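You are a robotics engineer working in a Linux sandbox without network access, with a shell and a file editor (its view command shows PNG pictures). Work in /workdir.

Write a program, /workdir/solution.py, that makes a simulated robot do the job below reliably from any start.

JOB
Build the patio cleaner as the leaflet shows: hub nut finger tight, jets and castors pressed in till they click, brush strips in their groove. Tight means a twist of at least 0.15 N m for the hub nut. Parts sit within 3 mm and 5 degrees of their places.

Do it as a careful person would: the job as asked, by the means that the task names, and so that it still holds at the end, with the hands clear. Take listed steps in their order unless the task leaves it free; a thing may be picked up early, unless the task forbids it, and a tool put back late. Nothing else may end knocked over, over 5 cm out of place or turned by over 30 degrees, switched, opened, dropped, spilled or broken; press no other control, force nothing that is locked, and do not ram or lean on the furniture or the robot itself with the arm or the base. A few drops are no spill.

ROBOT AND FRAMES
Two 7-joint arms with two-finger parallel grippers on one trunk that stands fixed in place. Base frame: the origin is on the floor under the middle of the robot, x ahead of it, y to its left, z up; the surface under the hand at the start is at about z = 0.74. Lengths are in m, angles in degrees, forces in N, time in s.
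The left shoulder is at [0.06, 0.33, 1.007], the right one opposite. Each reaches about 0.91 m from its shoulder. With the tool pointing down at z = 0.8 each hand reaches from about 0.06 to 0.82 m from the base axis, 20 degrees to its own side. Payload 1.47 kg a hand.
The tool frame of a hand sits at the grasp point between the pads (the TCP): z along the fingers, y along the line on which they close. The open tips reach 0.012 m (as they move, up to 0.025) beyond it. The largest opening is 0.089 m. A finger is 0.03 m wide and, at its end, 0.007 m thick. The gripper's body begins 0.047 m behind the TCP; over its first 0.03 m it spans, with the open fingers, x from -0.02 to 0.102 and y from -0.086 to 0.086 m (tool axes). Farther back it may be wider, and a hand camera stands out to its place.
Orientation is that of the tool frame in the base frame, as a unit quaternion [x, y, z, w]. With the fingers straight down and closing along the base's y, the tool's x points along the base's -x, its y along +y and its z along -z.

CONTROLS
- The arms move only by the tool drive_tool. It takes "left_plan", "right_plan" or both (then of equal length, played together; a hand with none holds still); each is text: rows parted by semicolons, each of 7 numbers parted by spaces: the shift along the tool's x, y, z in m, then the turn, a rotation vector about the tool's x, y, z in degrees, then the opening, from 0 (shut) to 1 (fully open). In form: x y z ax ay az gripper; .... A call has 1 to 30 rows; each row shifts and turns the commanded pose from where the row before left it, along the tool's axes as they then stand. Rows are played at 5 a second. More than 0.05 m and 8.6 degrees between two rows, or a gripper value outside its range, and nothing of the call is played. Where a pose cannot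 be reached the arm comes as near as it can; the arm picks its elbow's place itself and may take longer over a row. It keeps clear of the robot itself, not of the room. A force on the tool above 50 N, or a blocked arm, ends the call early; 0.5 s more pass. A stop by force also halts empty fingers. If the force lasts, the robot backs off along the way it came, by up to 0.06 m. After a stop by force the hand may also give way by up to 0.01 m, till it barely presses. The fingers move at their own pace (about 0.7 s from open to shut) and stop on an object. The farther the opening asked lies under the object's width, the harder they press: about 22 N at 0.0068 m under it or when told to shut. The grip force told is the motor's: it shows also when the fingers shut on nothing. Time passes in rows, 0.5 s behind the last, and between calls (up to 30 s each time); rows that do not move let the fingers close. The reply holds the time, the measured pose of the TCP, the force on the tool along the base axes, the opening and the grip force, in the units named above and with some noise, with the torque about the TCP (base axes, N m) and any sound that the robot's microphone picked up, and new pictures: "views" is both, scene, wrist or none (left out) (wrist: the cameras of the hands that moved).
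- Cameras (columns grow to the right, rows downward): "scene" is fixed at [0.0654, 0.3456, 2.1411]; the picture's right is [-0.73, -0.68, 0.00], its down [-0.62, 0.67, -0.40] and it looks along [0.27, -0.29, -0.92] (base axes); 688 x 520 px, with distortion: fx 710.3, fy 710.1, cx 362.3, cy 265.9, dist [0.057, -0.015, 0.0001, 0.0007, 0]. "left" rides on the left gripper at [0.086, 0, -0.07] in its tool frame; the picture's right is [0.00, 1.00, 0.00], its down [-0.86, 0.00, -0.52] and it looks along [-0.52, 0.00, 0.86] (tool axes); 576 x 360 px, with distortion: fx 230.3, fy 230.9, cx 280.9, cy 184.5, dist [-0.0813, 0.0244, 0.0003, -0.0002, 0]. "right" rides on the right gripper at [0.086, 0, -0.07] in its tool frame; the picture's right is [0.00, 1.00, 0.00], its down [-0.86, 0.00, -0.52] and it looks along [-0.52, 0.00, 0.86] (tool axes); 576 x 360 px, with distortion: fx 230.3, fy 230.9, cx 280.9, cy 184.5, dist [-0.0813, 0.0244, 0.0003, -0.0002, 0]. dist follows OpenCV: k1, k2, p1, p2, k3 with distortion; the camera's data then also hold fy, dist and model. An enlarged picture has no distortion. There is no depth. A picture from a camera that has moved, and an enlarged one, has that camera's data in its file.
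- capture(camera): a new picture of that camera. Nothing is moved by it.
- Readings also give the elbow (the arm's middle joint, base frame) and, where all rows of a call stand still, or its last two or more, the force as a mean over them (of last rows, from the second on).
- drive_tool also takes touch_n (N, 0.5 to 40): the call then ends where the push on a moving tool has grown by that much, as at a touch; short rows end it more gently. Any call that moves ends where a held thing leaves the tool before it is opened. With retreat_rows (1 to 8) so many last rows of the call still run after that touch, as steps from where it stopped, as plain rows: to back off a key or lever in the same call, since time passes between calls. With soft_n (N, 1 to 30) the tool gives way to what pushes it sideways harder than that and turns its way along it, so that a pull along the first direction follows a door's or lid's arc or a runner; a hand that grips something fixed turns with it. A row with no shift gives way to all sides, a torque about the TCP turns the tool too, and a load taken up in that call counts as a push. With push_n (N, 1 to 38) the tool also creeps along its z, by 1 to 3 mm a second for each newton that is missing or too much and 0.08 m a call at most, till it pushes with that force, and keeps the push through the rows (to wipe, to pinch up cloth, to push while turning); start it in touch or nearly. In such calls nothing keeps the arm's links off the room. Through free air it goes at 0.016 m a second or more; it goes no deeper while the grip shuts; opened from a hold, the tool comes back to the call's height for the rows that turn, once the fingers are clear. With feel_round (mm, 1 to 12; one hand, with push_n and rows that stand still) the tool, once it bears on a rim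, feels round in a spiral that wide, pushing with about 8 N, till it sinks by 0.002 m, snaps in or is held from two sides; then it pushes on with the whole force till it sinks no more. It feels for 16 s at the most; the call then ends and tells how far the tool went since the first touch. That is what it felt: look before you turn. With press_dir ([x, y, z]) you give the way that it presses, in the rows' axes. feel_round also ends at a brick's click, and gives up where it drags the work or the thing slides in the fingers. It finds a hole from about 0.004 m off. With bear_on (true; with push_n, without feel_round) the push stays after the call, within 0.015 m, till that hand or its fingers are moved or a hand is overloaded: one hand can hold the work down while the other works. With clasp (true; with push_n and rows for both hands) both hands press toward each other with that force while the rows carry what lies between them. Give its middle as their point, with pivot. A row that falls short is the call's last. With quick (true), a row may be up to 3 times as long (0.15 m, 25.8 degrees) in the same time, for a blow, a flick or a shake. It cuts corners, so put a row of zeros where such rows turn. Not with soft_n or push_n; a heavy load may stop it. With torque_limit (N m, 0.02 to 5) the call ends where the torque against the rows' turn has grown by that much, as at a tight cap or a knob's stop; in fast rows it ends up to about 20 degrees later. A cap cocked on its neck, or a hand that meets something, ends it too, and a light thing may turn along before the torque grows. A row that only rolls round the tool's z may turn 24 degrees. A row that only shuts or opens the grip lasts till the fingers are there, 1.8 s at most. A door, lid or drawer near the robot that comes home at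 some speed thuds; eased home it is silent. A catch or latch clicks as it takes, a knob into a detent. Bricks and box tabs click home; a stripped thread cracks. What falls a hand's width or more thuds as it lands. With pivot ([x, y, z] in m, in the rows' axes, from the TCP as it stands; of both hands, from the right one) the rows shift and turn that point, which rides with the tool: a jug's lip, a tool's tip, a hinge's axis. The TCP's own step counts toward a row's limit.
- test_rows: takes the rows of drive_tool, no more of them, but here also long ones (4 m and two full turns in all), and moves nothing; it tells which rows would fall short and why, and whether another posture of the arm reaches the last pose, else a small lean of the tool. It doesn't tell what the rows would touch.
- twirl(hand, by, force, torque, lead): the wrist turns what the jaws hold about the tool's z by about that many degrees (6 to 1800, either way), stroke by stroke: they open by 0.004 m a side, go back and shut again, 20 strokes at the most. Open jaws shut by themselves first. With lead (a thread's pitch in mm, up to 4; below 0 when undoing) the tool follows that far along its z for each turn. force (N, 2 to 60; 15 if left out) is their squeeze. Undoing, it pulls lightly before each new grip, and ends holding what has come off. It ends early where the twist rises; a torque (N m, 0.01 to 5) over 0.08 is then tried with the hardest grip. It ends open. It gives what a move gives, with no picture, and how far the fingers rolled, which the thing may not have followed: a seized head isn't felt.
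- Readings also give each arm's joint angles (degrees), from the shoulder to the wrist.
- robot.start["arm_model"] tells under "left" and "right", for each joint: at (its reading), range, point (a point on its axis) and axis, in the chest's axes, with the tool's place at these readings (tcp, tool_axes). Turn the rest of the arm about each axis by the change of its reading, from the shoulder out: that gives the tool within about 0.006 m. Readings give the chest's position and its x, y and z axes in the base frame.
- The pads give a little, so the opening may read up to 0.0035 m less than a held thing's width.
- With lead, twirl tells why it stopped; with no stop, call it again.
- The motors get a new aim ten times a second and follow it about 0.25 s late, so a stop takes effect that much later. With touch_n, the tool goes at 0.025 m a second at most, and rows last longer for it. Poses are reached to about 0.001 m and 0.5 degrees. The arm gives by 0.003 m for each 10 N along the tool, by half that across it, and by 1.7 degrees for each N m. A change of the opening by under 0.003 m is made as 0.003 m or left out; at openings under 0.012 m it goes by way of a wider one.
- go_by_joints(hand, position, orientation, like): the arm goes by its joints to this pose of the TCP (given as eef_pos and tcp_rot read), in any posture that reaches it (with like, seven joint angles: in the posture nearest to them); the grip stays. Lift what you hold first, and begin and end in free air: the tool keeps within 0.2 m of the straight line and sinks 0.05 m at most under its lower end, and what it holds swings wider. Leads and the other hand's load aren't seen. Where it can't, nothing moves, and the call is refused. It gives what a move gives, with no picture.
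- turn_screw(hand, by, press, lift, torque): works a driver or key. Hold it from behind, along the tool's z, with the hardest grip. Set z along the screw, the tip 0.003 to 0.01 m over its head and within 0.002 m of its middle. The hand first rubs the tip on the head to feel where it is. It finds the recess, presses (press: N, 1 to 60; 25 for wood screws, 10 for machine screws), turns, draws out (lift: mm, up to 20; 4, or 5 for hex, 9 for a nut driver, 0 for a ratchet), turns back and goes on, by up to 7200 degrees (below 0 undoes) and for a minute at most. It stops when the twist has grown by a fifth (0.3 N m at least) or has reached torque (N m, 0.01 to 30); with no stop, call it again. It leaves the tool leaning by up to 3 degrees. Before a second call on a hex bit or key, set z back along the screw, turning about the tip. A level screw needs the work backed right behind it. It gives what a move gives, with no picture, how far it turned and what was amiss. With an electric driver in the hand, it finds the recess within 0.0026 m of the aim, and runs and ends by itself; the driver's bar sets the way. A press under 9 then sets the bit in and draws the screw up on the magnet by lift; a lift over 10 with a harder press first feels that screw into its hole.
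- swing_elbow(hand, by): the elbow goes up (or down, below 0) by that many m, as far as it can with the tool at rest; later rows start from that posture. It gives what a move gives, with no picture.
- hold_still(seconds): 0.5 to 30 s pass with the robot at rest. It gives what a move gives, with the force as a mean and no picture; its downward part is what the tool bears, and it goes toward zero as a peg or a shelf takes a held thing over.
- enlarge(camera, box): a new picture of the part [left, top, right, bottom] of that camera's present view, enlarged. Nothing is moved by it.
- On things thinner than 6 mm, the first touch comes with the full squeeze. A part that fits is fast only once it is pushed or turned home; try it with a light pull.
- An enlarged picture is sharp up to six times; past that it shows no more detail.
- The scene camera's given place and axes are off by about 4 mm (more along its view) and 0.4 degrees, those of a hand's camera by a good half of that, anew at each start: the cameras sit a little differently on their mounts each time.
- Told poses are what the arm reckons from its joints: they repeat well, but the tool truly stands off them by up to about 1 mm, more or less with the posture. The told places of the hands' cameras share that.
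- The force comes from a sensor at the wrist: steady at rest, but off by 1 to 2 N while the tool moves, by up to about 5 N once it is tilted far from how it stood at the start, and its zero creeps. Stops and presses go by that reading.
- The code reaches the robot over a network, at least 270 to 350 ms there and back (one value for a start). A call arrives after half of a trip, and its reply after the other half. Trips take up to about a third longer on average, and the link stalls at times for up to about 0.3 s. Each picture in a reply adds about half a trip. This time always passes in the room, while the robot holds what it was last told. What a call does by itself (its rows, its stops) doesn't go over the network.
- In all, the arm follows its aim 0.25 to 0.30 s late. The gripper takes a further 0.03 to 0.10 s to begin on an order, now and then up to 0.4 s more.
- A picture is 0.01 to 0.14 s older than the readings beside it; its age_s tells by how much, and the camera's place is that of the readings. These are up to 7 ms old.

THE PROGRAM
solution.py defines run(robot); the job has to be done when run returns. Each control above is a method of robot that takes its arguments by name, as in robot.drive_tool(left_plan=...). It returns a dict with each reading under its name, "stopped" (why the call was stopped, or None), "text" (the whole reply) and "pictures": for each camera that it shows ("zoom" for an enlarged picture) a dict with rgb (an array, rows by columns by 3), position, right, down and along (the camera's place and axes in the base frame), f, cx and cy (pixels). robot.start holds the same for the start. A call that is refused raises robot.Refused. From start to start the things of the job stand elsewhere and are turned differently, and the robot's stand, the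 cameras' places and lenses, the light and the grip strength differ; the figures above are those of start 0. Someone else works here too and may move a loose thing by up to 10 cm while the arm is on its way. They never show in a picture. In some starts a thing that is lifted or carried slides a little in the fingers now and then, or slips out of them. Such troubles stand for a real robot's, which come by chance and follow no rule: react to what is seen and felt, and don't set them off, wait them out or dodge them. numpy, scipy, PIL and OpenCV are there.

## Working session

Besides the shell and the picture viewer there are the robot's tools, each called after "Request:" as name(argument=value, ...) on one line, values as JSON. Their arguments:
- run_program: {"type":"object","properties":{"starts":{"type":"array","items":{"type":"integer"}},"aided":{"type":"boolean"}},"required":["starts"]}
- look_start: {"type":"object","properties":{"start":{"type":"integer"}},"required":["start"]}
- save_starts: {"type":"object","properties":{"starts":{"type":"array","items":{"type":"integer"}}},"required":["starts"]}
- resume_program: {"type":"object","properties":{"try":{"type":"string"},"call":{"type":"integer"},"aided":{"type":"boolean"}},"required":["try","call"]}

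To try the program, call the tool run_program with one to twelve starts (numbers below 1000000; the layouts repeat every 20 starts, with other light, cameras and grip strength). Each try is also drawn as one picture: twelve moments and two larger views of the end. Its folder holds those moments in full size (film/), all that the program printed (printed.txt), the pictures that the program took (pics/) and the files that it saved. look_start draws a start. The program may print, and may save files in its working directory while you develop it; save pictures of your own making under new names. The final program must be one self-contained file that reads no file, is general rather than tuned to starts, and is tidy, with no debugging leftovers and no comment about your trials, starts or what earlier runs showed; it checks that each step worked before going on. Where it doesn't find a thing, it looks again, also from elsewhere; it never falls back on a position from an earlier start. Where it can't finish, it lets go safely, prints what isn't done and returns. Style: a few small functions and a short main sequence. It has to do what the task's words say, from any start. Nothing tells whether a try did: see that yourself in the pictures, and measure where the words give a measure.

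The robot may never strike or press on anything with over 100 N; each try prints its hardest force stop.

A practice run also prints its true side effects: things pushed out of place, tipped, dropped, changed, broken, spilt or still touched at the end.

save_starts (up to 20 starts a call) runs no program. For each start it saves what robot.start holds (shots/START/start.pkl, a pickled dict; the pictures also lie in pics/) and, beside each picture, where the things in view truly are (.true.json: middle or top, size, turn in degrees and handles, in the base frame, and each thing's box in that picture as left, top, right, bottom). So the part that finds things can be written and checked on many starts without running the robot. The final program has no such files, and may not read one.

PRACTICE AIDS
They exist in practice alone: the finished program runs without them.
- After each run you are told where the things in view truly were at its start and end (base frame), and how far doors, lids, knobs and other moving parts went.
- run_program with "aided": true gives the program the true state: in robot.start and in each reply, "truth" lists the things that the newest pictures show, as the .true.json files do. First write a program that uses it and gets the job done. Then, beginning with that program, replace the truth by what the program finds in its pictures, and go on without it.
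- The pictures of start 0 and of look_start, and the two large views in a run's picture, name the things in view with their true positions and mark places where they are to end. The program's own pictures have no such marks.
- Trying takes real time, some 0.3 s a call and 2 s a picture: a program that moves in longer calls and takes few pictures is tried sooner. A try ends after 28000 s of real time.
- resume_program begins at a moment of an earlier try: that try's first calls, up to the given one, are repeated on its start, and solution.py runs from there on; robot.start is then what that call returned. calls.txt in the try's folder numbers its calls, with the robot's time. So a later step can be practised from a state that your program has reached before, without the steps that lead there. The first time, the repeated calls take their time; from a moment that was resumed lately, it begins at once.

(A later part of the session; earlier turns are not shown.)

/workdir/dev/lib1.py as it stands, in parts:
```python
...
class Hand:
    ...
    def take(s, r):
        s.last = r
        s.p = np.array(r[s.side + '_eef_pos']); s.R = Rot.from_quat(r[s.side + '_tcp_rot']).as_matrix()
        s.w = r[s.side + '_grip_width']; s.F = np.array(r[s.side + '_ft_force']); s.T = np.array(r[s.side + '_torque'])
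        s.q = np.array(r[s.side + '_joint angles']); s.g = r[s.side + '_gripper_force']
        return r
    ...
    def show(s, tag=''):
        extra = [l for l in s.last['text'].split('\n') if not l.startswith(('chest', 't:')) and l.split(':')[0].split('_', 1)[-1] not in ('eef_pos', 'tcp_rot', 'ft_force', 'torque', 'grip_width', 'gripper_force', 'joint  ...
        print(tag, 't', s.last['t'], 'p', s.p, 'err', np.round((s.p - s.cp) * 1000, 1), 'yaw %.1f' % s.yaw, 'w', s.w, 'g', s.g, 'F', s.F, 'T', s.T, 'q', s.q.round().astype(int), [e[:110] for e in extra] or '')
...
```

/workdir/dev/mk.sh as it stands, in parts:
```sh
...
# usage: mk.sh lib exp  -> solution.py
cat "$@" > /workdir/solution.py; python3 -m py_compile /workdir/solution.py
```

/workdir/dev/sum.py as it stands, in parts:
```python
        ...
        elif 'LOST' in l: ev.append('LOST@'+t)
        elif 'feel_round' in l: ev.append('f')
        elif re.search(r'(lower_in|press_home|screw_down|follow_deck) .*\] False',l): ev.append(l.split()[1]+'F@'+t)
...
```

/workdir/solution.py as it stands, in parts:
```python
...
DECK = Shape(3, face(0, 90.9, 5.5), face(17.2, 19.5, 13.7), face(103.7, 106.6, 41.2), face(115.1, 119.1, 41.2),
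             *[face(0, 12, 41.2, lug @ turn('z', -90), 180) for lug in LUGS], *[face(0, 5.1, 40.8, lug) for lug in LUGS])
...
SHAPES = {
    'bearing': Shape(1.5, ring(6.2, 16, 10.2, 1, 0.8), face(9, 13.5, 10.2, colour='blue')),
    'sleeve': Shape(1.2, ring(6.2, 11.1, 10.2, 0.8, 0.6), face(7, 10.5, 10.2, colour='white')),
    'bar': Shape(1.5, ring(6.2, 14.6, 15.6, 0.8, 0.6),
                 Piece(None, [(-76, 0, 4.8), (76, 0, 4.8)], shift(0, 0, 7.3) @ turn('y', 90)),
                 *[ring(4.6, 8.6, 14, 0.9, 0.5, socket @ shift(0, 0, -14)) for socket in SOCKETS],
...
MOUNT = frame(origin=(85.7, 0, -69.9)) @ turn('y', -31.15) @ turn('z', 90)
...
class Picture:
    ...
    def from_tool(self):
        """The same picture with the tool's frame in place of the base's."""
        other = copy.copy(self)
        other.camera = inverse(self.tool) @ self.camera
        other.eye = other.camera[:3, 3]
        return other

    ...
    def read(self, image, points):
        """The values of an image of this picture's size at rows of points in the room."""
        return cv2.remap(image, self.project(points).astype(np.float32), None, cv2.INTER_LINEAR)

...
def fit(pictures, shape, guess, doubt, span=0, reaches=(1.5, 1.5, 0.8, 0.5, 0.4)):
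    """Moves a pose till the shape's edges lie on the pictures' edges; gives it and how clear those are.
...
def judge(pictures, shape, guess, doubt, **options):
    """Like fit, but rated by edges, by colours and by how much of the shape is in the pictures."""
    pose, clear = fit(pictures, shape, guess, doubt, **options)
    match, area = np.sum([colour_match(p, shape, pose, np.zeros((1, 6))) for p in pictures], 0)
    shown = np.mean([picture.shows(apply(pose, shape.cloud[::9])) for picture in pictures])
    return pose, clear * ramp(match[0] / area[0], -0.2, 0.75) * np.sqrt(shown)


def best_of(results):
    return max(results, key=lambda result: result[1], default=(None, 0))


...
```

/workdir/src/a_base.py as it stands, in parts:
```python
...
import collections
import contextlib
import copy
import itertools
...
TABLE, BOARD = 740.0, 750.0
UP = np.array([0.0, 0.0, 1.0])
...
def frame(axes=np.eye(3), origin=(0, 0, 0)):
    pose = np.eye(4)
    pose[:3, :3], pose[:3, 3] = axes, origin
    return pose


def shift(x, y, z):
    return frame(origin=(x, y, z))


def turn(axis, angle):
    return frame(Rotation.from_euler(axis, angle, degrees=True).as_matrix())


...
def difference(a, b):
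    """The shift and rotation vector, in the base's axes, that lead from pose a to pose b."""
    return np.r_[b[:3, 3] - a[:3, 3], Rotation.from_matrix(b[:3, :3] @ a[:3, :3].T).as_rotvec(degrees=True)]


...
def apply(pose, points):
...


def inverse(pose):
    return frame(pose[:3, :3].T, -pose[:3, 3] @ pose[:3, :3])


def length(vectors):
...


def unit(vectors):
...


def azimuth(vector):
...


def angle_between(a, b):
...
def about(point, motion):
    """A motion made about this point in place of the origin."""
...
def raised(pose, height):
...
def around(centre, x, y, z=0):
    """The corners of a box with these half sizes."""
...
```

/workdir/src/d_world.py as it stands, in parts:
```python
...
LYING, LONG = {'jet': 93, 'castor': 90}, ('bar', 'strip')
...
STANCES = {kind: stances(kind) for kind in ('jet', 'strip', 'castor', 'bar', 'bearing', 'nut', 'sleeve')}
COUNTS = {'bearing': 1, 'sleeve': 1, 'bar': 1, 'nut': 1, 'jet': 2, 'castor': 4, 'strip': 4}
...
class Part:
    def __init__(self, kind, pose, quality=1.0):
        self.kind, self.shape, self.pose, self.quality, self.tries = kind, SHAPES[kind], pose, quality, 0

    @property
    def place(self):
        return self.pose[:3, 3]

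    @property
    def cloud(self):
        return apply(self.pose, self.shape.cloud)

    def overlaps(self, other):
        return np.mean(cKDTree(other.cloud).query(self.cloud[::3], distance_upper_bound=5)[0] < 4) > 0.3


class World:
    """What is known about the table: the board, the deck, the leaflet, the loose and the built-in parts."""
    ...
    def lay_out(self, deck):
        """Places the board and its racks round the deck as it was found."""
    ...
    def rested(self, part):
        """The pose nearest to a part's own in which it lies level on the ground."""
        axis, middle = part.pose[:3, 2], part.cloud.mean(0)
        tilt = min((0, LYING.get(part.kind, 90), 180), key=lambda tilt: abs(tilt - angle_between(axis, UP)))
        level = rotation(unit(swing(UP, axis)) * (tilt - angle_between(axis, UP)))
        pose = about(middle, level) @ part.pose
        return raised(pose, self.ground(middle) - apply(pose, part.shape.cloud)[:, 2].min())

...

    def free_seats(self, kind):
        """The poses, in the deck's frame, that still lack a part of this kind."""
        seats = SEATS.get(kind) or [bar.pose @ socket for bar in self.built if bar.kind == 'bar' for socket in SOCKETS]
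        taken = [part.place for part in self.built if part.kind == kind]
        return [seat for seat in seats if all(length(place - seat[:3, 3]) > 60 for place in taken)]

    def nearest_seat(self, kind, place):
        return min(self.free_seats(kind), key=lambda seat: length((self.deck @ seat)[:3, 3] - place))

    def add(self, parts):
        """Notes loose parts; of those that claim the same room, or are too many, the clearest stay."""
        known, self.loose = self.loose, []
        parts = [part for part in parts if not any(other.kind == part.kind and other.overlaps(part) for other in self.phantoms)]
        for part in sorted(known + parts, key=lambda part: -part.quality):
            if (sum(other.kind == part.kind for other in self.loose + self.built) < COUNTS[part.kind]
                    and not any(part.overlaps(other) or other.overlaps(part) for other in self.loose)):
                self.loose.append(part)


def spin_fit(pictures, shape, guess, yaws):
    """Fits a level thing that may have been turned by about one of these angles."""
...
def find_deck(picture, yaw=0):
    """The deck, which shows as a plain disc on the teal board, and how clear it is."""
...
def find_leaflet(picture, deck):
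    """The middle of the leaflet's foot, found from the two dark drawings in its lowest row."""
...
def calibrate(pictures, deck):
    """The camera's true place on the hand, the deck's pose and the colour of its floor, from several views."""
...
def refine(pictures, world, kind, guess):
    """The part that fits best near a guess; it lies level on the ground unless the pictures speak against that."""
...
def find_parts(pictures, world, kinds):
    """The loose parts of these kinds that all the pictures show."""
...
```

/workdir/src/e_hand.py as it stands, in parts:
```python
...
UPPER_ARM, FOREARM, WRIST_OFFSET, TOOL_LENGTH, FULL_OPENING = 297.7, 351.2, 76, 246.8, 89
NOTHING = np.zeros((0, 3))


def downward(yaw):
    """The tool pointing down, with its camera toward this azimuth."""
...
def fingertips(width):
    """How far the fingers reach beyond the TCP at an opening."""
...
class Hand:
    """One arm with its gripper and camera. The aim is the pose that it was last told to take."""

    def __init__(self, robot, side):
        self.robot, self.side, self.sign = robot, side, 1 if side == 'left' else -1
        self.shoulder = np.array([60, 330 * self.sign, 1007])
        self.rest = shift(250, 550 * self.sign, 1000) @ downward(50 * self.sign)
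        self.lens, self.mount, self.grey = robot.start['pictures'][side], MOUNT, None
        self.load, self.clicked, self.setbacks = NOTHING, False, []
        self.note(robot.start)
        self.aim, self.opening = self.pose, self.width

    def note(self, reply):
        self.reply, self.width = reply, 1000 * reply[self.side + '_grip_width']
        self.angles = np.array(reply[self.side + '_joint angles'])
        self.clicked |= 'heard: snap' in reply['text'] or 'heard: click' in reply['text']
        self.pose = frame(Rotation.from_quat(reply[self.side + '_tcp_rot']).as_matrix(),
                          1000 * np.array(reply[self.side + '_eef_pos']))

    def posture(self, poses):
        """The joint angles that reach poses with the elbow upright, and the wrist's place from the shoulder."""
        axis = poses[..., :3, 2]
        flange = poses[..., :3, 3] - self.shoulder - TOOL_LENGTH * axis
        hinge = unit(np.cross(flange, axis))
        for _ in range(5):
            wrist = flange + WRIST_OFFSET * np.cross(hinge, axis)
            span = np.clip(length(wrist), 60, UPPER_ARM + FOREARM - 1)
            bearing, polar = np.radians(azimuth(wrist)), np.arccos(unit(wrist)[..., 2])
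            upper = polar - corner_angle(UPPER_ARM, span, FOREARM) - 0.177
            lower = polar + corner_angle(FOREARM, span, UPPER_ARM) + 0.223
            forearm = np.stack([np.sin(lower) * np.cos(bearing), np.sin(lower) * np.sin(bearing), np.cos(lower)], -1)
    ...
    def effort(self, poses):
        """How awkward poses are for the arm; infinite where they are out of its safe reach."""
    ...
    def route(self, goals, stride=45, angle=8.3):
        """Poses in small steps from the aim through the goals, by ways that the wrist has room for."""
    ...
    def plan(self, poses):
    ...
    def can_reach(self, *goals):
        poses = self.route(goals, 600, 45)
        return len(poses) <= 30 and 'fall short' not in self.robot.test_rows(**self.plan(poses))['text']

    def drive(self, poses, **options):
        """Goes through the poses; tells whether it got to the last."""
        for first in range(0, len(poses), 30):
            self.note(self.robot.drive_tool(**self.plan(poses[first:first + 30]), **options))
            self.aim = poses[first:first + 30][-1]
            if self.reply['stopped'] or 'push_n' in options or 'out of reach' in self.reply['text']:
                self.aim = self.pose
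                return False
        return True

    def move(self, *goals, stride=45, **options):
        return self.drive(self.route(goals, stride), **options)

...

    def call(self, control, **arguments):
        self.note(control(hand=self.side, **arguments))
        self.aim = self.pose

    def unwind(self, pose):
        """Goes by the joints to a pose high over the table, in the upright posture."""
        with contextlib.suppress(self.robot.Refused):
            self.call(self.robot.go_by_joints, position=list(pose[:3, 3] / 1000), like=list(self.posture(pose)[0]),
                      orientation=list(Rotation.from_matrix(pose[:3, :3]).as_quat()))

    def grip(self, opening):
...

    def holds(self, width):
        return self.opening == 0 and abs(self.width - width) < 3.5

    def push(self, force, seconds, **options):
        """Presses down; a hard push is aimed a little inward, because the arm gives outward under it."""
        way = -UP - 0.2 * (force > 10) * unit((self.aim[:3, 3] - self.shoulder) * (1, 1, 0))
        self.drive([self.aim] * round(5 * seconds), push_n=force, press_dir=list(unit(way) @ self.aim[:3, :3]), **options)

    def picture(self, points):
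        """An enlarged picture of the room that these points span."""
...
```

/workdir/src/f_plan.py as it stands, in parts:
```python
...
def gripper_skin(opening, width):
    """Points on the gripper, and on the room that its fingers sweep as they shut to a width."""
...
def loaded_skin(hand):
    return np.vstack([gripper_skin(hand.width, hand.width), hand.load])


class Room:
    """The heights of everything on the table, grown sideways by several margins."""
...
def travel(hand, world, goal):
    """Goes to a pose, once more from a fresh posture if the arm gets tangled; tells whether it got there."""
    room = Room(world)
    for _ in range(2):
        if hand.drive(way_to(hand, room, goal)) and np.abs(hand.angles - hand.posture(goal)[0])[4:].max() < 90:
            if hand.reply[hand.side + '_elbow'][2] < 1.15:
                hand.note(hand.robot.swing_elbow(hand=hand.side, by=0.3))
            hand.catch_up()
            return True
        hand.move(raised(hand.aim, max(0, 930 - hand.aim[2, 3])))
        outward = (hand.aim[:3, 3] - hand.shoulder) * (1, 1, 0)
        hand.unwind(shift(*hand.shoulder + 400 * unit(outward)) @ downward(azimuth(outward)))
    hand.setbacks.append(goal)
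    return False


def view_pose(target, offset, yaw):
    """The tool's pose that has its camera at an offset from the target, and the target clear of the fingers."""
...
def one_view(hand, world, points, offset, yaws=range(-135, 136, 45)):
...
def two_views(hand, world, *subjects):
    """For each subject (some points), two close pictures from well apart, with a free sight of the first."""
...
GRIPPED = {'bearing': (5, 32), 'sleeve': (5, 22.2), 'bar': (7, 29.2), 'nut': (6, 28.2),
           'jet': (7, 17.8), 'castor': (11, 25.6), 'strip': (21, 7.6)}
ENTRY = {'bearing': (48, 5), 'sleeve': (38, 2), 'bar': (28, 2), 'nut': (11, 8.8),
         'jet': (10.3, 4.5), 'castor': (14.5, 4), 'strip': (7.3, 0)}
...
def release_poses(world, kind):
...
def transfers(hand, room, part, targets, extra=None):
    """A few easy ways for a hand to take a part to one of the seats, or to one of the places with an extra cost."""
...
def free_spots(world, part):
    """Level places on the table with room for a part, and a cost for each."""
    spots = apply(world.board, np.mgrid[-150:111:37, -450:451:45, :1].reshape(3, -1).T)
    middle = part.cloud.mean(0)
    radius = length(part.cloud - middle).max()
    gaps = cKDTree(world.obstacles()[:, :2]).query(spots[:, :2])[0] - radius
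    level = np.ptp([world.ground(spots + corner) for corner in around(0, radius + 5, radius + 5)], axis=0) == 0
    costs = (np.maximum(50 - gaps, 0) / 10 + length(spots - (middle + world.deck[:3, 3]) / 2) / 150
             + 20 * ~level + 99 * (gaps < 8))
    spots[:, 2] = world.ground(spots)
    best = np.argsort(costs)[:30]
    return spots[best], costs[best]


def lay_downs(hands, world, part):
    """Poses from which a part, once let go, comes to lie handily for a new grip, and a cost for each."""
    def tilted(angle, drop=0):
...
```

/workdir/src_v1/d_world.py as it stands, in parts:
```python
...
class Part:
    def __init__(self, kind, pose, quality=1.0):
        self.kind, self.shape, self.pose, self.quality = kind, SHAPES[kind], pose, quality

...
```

```bash
cd /workdir; python3 - <<'EOF'
import re
def sub(f, a, b, n=1):
    s=open(f).read(); assert s.count(a)>=1, (f,a); open(f,'w').write(s.replace(a,b) if n==0 else s.replace(a,b,n))
# world
sub('src/d_world.py', "self.kind, self.shape, self.pose, self.quality, self.tries = kind, SHAPES[kind], pose, quality, 0", "self.kind, self.shape, self.pose, self.quality = kind, SHAPES[kind], pose, quality")
sub('src/d_world.py', '''    def overlaps(self, other):
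''', '''    def gap(self, other):
        return cKDTree(other.cloud).query(self.cloud[::3])[0].min()

    def overlaps(self, other):
''')
sub('src/d_world.py', '''    def free_seats(self, kind):''', '''    def lacks(self, kind):
        return COUNTS[kind] - sum(part.kind == kind for part in self.built)

    def free_seats(self, kind):''')
sub('src/d_world.py', '''            if (sum(other.kind == part.kind for other in self.loose + self.built) < COUNTS[part.kind]
''', '''            if (sum(other.kind == part.kind for other in self.loose) < self.lacks(part.kind)
''')
# hand
sub('src/e_hand.py', "NOTHING = np.zeros((0, 3))\n", "")
sub('src/e_hand.py', '''    """One arm with its gripper and camera. The aim is the pose that it was last told to take."""
''', '''    """One arm with its gripper and camera.

    The aim is the pose that it was last told to take. A held part has its pose in the tool's frame.
    """
''')
sub('src/e_hand.py', "self.load, self.clicked, self.setbacks = NOTHING, False, []", "self.held, self.clicked, self.setbacks = None, False, []")
sub('src/e_hand.py', '''                          1000 * np.array(reply[self.side + '_eef_pos']))

''', '''                          1000 * np.array(reply[self.side + '_eef_pos']))
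        if self.width < 2:
            self.held = None

    def send(self, control, **arguments):
        """Uses a control of the robot and notes the reply; tells whether the call ran to its end."""
        try:
            self.note(getattr(self.robot, control)(**arguments))
        except self.robot.Refused:
            return False
        return not self.reply['stopped'] and 'out of reach' not in self.reply['text']

''')
sub('src/e_hand.py', '''        poses = self.route(goals, 600, 45)
        return len(poses) <= 30 and 'fall short' not in self.robot.test_rows(**self.plan(poses))['text']
''', '''        try:
            return 'fall short' not in self.robot.test_rows(**self.plan(self.route(goals, 600, 45)))['text']
        except self.robot.Refused:
            return False
''')
sub('src/e_hand.py', '''            self.note(self.robot.drive_tool(**self.plan(poses[first:first + 30]), **options))
            self.aim = poses[first:first + 30][-1]
            if self.reply['stopped'] or 'push_n' in options or 'out of reach' in self.reply['text']:
                self.aim = self.pose
                return False
''', '''            if not self.send('drive_tool', **self.plan(poses[first:first + 30]), **options):
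                self.aim = self.pose
                return False
            self.aim = poses[first:first + 30][-1]
''')
sub('src/e_hand.py', '''    def call(self, control, **arguments):
        self.note(control(hand=self.side, **arguments))
        self.aim = self.pose
''', '''    def call(self, control, **arguments):
        finished = self.send(control, hand=self.side, **arguments)
        self.aim = self.pose
        return finished
''')
sub('src/e_hand.py', '''        with contextlib.suppress(self.robot.Refused):
            self.call(self.robot.go_by_joints, position=list(pose[:3, 3] / 1000), like=list(self.posture(pose)[0]),
                      orientation=list(Rotation.from_matrix(pose[:3, :3]).as_quat()))
''', '''        self.call('go_by_joints', position=list(pose[:3, 3] / 1000), like=list(self.posture(pose)[0]),
                  orientation=list(Rotation.from_matrix(pose[:3, :3]).as_quat()))
''')
sub('src/e_hand.py', '''press_dir=list(unit(way) @ self.aim[:3, :3]), **options)
''', '''press_dir=list(unit(way) @ self.aim[:3, :3]), **options)
        self.aim = self.pose
''')
sub('src/a_base.py', "import contextlib\n", "")
# plan
sub('src/f_plan.py', "    return np.vstack([gripper_skin(hand.width, hand.width), hand.load])\n", "    skin = gripper_skin(hand.width, hand.width)\n    return np.vstack([skin, hand.held.cloud[::5]]) if hand.held else skin\n")
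sub('src/f_plan.py', '''    room = Room(world)
    for _ in range(2):
''', '''    room, held = Room(world), hand.held
    for _ in range(2):
''')
sub('src/f_plan.py', "hand.note(hand.robot.swing_elbow(hand=hand.side, by=0.3))", "hand.send('swing_elbow', hand=hand.side, by=0.3)")
sub('src/f_plan.py', '''            return True
        hand.move(raised(hand.aim, max(0, 930''', '''            return True
        if hand.held is not held:
            return False
        hand.move(raised(hand.aim, max(0, 930''')
EOF
cat > src/g_job.py <<'EOF'


def choose_way(hands, world, part, to_seat, reluctance):
    """The easiest way to take a part to a seat, or else to a place from which it can be taken there."""
    room, seats = Room(world), release_poses(world, part.kind)
    ways = [way for hand in hands if to_seat for way in transfers(hand, room, part, seats)]
    if all(way.cost > 12 for way in ways):
        targets, extra = lay_downs(hands, world, part)
        ways += [way for hand in hands for way in transfers(hand, room, part, targets, extra + reluctance)]
    for way in sorted(ways, key=lambda way: way.cost + way.hand.is_parked()):
        take_turn(way.hand, world)
        if way.hand.can_reach(raised(way.start, 90), way.start, raised(way.start, 90), raised(way.end, 60), way.end):
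            return way


def hardship(hand, world, poses):
    """How hard poses are for a hand that has to open a little in them."""
    tightness = Room(world).tightness(poses, gripper_skin(hand.width + 8, hand.width))
    return hand.effort(poses) + np.minimum(tightness, 50)


def fingertips_on(hand, world, point, slants):
    """The easiest pose of the tool with its fingertips on a point."""
    outward = shift(*point) @ turn('z', azimuth(point - hand.shoulder))
    poses = np.array([outward @ turn('y', -slant) @ downward(roll) @ shift(0, 0, -fingertips(hand.width))
                      for slant in slants for roll in range(-90, 91, 30)])
    return poses[hardship(hand, world, poses).argmin()]


# ---------------------------------------------------------------- looking around

def park(hand, world):
    if not hand.is_parked():
        travel(hand, world, hand.rest)
        hand.unwind(hand.rest)


def find_workplace(hand):
    """Finds the deck and the leaflet, from one place after another; None if they don't show."""
    for x, y in ((520, 0), (480, 80), (560, -80)):
        target = np.array([x, y, BOARD])
        hand.unwind(view_pose(target, np.array([-40, 60, 450]), -20))
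        deck, clear = find_deck(hand.picture(around(target, 170, 240)))
        if clear > 0.3:
            target = deck[:3, 3] + (240, 0, 70)
            hand.move(view_pose(target, np.array([-270, 60 + y, 340]), -10))
            leaflet, contrast = find_leaflet(hand.picture(around(target, 110, 290, 60)), deck)
            if contrast > 0.25:
                return World(deck, leaflet)


def take_turn(hand, world):
    """Parks the other hand; on a hand's first turn, its camera is calibrated on the deck."""
    park(hand.other, world)
    if hand.grey is None:
        bearing, deck = azimuth(world.deck[:3, 3] - hand.shoulder), around(world.deck[:3, 3] + 40 * UP, 100, 100)
        pictures = [one_view(hand, world, deck, apply(turn('z', bearing + roll), (out, 0, 250)), [bearing + roll])
                    for roll, out in ((-100, 80), (0, -30), (100, 80))]
        hand.mount, hand.grey, world.deck = calibrate(pictures, world.deck)
        if hand.other.grey is None:
            world.lay_out(world.deck)


def take_turn_at(hands, world, place):
    """Gives the turn to the hand that is nearer to a place, with its fingers out of its camera's way."""
    hand = min(hands, key=lambda hand: length(place - hand.shoulder) + 60 * hand.is_parked())
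    take_turn(hand, world)
    hand.grip(FULL_OPENING)
    return hand


def scan(hands, world, places, sideways=0):
    """Looks for the missing kinds of parts on a patch of the table round each place."""
    for place in places:
        offset = (world.deck[:3, 3] - place) * (0.25, 0.1, 0) + (0, sideways, 330)
        picture = one_view(take_turn_at(hands, world, place), world, around(place, 110, 185), offset, [0])
        world.add(find_parts([picture], world, [kind for kind in STANCES if world.lacks(kind)]))


def survey(hands, world, sideways):
    """Looks over the whole table; what is seen now counts for more than what was seen before."""
    world.phantoms = []
    world.doubt(world.loose)
    patches = [(x, y, 0) for y, way in ((300, 1), (0, -1), (-300, 1)) for x in (-120, 50, 220)[::way]]
    scan(hands, world, apply(world.board, patches), sideways)


def search_round(hands, world, place):
    world.doubt([part for part in world.loose if length(part.place - place) < 150])
    scan(hands, world, [np.array([place[0] + step, place[1], BOARD]) for step in (60, -60)])


def room_of(points, margin):
    return np.vstack([points[::7] + corner for corner in around(0, margin, margin)])


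def inspect(hand, world, part):
    """The part as two close views show it; None if it isn't there."""
    pictures, = two_views(hand, world, room_of(part.cloud, 12))
    found = [refine(pictures, world, part.kind, part.pose), *find_parts(pictures, world, [part.kind])]
    return max((other for other in found if other.quality > 0.38 and length(other.middle - part.middle) < 25),
               key=lambda other: other.quality, default=None)


def deck_room(world):
    return apply(world.deck, np.vstack([DECK.cloud[::40], around(58 * UP, 6, 6)]))


def follow_deck(world, pictures, span):
    """Brings the poses of the deck and of the bar on it up to date; tells whether the deck was about where expected."""
    yaws = 3 * np.arange(-span, span + 1)
    guess, _ = fit(pictures, DECK, world.deck, (3, 3, 1, 0.1, 0.1, 1), span=4 + span)
    pose, clear = spin_fit(pictures, DECK, guess, yaws)
    if clear < 0.3:
        return False
    world.deck = shift(*pose[:2, 3], np.clip(pose[2, 3], BOARD - 1.5, BOARD + 1.5)) @ turn('z', azimuth(pose[:3, 0]))
    for bar in [part for part in world.built if part.kind == 'bar']:
        pose, _ = spin_fit(pictures, bar.shape, world.deck @ bar.pose, yaws)
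        spin = turn('z', azimuth(pose[:3, 0]) - azimuth((world.deck @ bar.pose)[:3, 0]))
        for part in world.built:
            if part.kind in ('bar', 'jet'):
                part.pose = spin @ part.pose
    return True


def refind_deck(hand, world):
    for height in (260, 330, 420):
        picture = one_view(hand, world, around(world.deck[:3, 3], height / 2, height / 2), np.array([-30, 0, height]))
        if follow_deck(world, [picture], 8):
            break
        pose, clear = find_deck(picture, azimuth(world.deck[:3, 0]))
        if clear > 0.3:
            world.deck = pose


def look_at_seat(hand, world, part):
    """A part that was put on a seat, as it shows there now."""
    before = inverse(world.deck) @ part.pose
    hand.grip(FULL_OPENING)
    for _ in range(3):
        seat = world.seat_of(Part(part.kind, world.deck @ before))
        clouds = np.vstack([apply(pose, part.shape.cloud) for pose in (seat, world.deck @ before)])
        close, wide = two_views(hand, world, room_of(clouds, 14), deck_room(world))
        if not follow_deck(world, wide, 8):
            refind_deck(hand, world)
        elif length((world.seat_of(Part(part.kind, world.deck @ before)) - seat)[:3, 3]) < 12:
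            break
    seat = world.seat_of(Part(part.kind, world.deck @ before))
    guesses = [seat @ turn('z', yaw) for yaw in (range(-30, 31, 3) if part.kind == 'bar' else (0,))]
    guesses += [raised(seat, 4), world.deck @ before]
    return Part(part.kind, *best_of(fit(close, part.shape, guess, (2, 3), span=2) for guess in guesses))


def measure_held(hand):
    """Brings the pose of the held part up to date, as it may have slid in the fingers."""
    part, pivot = hand.held, (fingertips(hand.width) - 6) * UP
    pictures = [hand.picture(apply(hand.aim, room_of(part.cloud, 6))).from_tool()]
    if part.kind == 'strip':
        doubt, motions = (1, 0.3, 1, 0.5, 0.5, 1.5), [turn('z', yaw) for yaw in np.arange(-4.5, 5, 1.5)]
        part.pose, _ = best_of(judge(pictures, part.shape, about(pivot, motion) @ part.pose, doubt) for motion in motions)
    else:
        doubt, span, pitches = (2, 0.3, 2, 1.5, 4, 2), 3 * (part.kind != 'bar'), np.arange(-15, 16, 5)
        fits = [fit(pictures, part.shape, about(pivot, turn('y', pitch)) @ part.pose, doubt, span) for pitch in pitches]
        pose, _ = best_of((pose, clear - abs(pitch) / 1000) for (pose, clear), pitch in zip(fits, pitches))
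        part.pose, _ = fit(pictures, part.shape, pose, doubt, reaches=(0.8, 0.5, 0.4))


# ---------------------------------------------------------------- handling

def let_go(hand, back=0):
    """Opens the fingers a little and draws them out; gives the part as it was held."""
    part, hand.held = Part(hand.held.kind, hand.aim @ hand.held.pose), None
    hand.grip(hand.width + 8)
    clear = hand.aim @ shift(0, 0, -back)
    hand.move(clear, raised(clear, 15), stride=6)
    hand.move(raised(hand.aim, 40))
    return part


def pick(hand, world, part, way):
    """Takes a part, if it still lies where it was seen."""
    hand.grip(way.width + 14)
    if not travel(hand, world, raised(way.start, 45)):
        return
    pose, clear = fit([hand.picture(room_of(part.cloud, 6))], part.shape, part.pose, (1, 1, 0.4, 0.5, 0.5, 2), span=2)
    if clear < 0.35:
        return
    goal = pose @ inverse(part.pose) @ way.start
    hand.grip(way.opening)
    hand.move(raised(goal, 28))
    if hand.move(goal, stride=4, touch_n=4) or hand.aim[2, 3] < goal[2, 3] + 2:
        hand.grip(0)
    if hand.holds(way.width):
        hand.held = Part(part.kind, inverse(hand.aim) @ pose)
        hand.move(raised(hand.aim, 12), stride=6)
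    else:
        hand.setbacks.append(goal)
        hand.grip(way.opening)
        hand.move(raised(hand.aim, 50), stride=10)


def lay_down(hand, world):
    """Lays the held part where it is handy for a new grip; gives it as it should then lie, or None if it is lost."""
    targets, extra = lay_downs((hand, hand.other), world, Part(hand.held.kind, hand.aim @ hand.held.pose))
    ends = targets @ inverse(hand.held.pose)
    end = ends[np.argmin(extra + hardship(hand, world, ends))]
    travel(hand, world, raised(end, 30))
    if hand.held:
        hand.move(end, stride=3, touch_n=3)
    if hand.held:
        part = let_go(hand, 25)
        return Part(part.kind, world.rested(part))


def line_up(hand, world):
    """Brings the held part over a free seat; gives the tool's pose for letting it go, or None."""
    kind, measured = hand.held.kind, False
    rise = ENTRY[kind][0] - ENTRY[kind][1] + 15
    for _ in range(6):
        ends = release_poses(world, kind) @ inverse(hand.held.pose)
        changes = np.array([length(difference(hand.aim, raised(end, rise))) for end in ends])
        costs = hardship(hand, world, ends) + measured * np.minimum(changes, 30) / 5
        best = costs.argmin()
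        if costs[best] >= 50:
            return None
        if measured and changes[best] < 10:
            return ends[best]
        measured = travel(hand, world, raised(ends[best], rise))
        if not hand.holds(GRIPPED[kind][1]):
            return None
        measure_held(hand)
        if apply(hand.aim, MOUNT[:3, 3])[2] > BOARD + 110 and not follow_deck(world, [hand.picture(deck_room(world))], 0):
            refind_deck(hand, world)
            measured = False
        if not hand.held:
            return None


def lower_in(hand, end, may_feel):
    """Lowers the held part onto its seat, pushing and then feeling round if it catches; tells whether it went in."""
    kind = hand.held.kind
    depth = ENTRY[kind][0] - ENTRY[kind][1]
    hand.drive(hand.route([raised(end, depth + 4)]) + [raised(end, depth + 4)])
    hand.move(raised(end, -2 * (kind in ('nut', 'strip'))), stride=2, touch_n=4 if kind == 'nut' else 6)
    for options in ({}, {'feel_round': 3})[:1 + may_feel]:
        if hand.held and hand.aim[2, 3] > end[2, 3] + 2:
            hand.push(8, 1.4, **options)
    return hand.aim[2, 3] < end[2, 3] + max(2, depth - 8)


def put_in(hand, world):
    """Puts the held part on a seat; gives it as it was let go there, or None."""
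    for attempt in range(3):
        end = line_up(hand, world) if hand.held else None
        if end is None:
            return None
        if lower_in(hand, end, attempt > 0 or hand.held.kind != 'strip') and hand.held:
            return let_go(hand)
        hand.move(raised(hand.aim, 15), stride=5)


def screw_down(hand, world, nut):
    """Runs the nut down the spindle; tells whether it came tight."""
    width = GRIPPED['nut'][1]
    hand.grip(width + 10)
    pose = fingertips_on(hand, world, nut.place + 4.5 * UP, (0,))
    if not travel(hand, world, raised(pose, 25)):
        return False
    hand.move(pose, stride=4, touch_n=4)
    hand.grip(0)
    for _ in range(5 * hand.holds(width)):
        if not hand.call('twirl', by=720, force=15, torque=0.25, lead=1.5):
            break
    tight = 'torque asked for' in str(hand.reply['stopped'])
    hand.grip(width + 14)
    hand.move(raised(hand.aim, 50))
    return tight


def press_home(hand, world, part):
    """Presses with the shut fingertips on top of a part, harder and harder; tells whether it clicked."""
    hand.grip(0)
    hand.clicked = False
    top = np.r_[part.place[:2], world.seat_of(part)[2, 3] + part.shape.cloud[:, 2].max()]
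    pose = fingertips_on(hand, world, top, (0, 10, 20))
    if not travel(hand, world, raised(pose, 15)):
        return False
    hand.move(pose, stride=3, touch_n=3)
    for force in (14, 19, 24, 30, 36):
        if not hand.clicked and hand.aim[2, 3] > pose[2, 3] - 9:
            hand.push(force, 1.4)
    hand.move(raised(hand.aim, 30))
    return hand.clicked


def is_seated(world, part, height=2.2, tilt=4.5):
    """Whether a part is on a free seat, no more than this much too high and tilted."""
    offset = part.place - world.seat_of(part)[:3, 3]
    return (part.quality > 0.35 and length(offset[:2]) < 4 and -3 < offset[2] < height
            and angle_between(part.pose[:3, 2], UP) < (2 if part.kind == 'strip' else tilt))


def secure(hand, world, part):
    """Makes a part fast on its seat and checks it; gives it back if it is still loose."""
    fast = part.kind == 'nut' and screw_down(hand, world, part) or part.kind in LYING and press_home(hand, world, part)
    seen = look_at_seat(hand, world, part)
    if fast or part.kind != 'nut' and is_seated(world, seen):
        world.built.append(Part(part.kind, inverse(world.deck) @ (seen.pose if part.kind == 'bar' else world.seat_of(seen))))
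    return seen if seen.quality > 0.35 else None


# ---------------------------------------------------------------- the job

def handle(hands, world, sighted, attempt, to_seat=True):
    """Takes the next step toward building in a part, or only moves it out of the way."""
    hand, built = take_turn_at(hands, world, sighted.place), len(world.built)
    part = inspect(hand, world, sighted)
    world.loose.remove(sighted)
    if part is None:
        world.phantoms.append(sighted)
        return search_round(hands, world, sighted.place)
    if to_seat and is_seated(world, part, *((12, 10) if part.kind in ('nut', *LYING) and attempt % 3 else ())):
        part = secure(hand, world, part)
    elif way := choose_way(hands, world, part, to_seat, 4 + 2 * attempt):
        hand = way.hand
        pick(hand, world, part, way)
        part = put_in(hand, world) if way.to_seat else None
        part = secure(hand, world, part) if part else lay_down(hand, world) if hand.held else None
    else:
        neighbours = sorted((other for other in world.loose if part.gap(other) < 45), key=lambda other: (other.quality < 0.2, part.gap(other)))
        world.add([Part(part.kind, part.pose, 0.1)])
        if to_seat and neighbours:
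            handle(hands, world, neighbours[0], attempt, False)
        return
    if len(world.built) == built:
        world.add([part]) if part else search_round(hands, world, hand.aim[:3, 3])


def install(hands, world, kind):
    """Builds in one more part of a kind; tells whether that worked."""
    lacking = world.lacks(kind)
    for attempt in range(14):
        known = [part for part in world.loose if part.kind == kind]
        if known:
            handle(hands, world, known[0], attempt)
        else:
            survey(hands, world, (0, 70, -70)[attempt % 3])
        if world.lacks(kind) < lacking:
            return True
    return False


def run(robot):
    left, right = hands = Hand(robot, 'left'), Hand(robot, 'right')
    left.other, right.other = right, left
    right.unwind(right.rest)
    world = find_workplace(left)
    if world is None:
        return print('Not done: anything, as the deck and the leaflet were not found.')
    if not all(install(hands, world, kind) for kind in COUNTS for _ in range(COUNTS[kind])):
        print('Not done:', ', '.join(f'{world.lacks(kind)} x {kind}' for kind in COUNTS if world.lacks(kind)))
    for hand in hands:
        park(hand, world)
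EOF
python3 - <<'EOF'
def sub(f, a, b, n=1):
    s=open(f).read(); assert s.count(a)>=1, (f,a); open(f,'w').write(s.replace(a,b) if n==0 else s.replace(a,b,n))
import os; os.chdir('/workdir')
sub('src/d_world.py', '''    def nearest_seat(self, kind, place):
        return min(self.free_seats(kind), key=lambda seat: length((self.deck @ seat)[:3, 3] - place))
''', '''    def seat_of(self, part):
        """The pose, in the base frame, of the free seat that is nearest to a part."""
        return min(self.deck @ self.free_seats(part.kind), key=lambda seat: length(seat[:3, 3] - part.place))

    @staticmethod
    def doubt(parts):
        """Lets these parts give way to any that are seen from now on."""
        for part in parts:
            part.quality = min(part.quality, 0.38)
''')
sub('src/d_world.py', '''    def gap(self, other):''', '''    @property
    def middle(self):
        return self.cloud.mean(0)

    def gap(self, other):''')
sub('src/d_world.py', "axis, middle = part.pose[:3, 2], part.cloud.mean(0)", "axis, middle = part.pose[:3, 2], part.middle")
sub('src/f_plan.py', '''    middle = part.cloud.mean(0)
    radius = length(part.cloud - middle).max()
''', '''    radius = length(part.cloud - part.middle).max()
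''')
sub('src/f_plan.py', "(middle + world.deck[:3, 3]) / 2", "(part.middle + world.deck[:3, 3]) / 2")
sub('src/e_hand.py', '''    def holds(self, width):''', '''    def is_parked(self):
        return length(self.aim[:3, 3] - self.rest[:3, 3]) < 20

    def holds(self, width):''')
EOF
dev/mk.sh src/[a-g]_*.py; python3 -m pyflakes solution.py 2>&1 | head; awk 'length>120' solution.py | wc -l
```

```text
python3.13: No module named pyflakes
17
```

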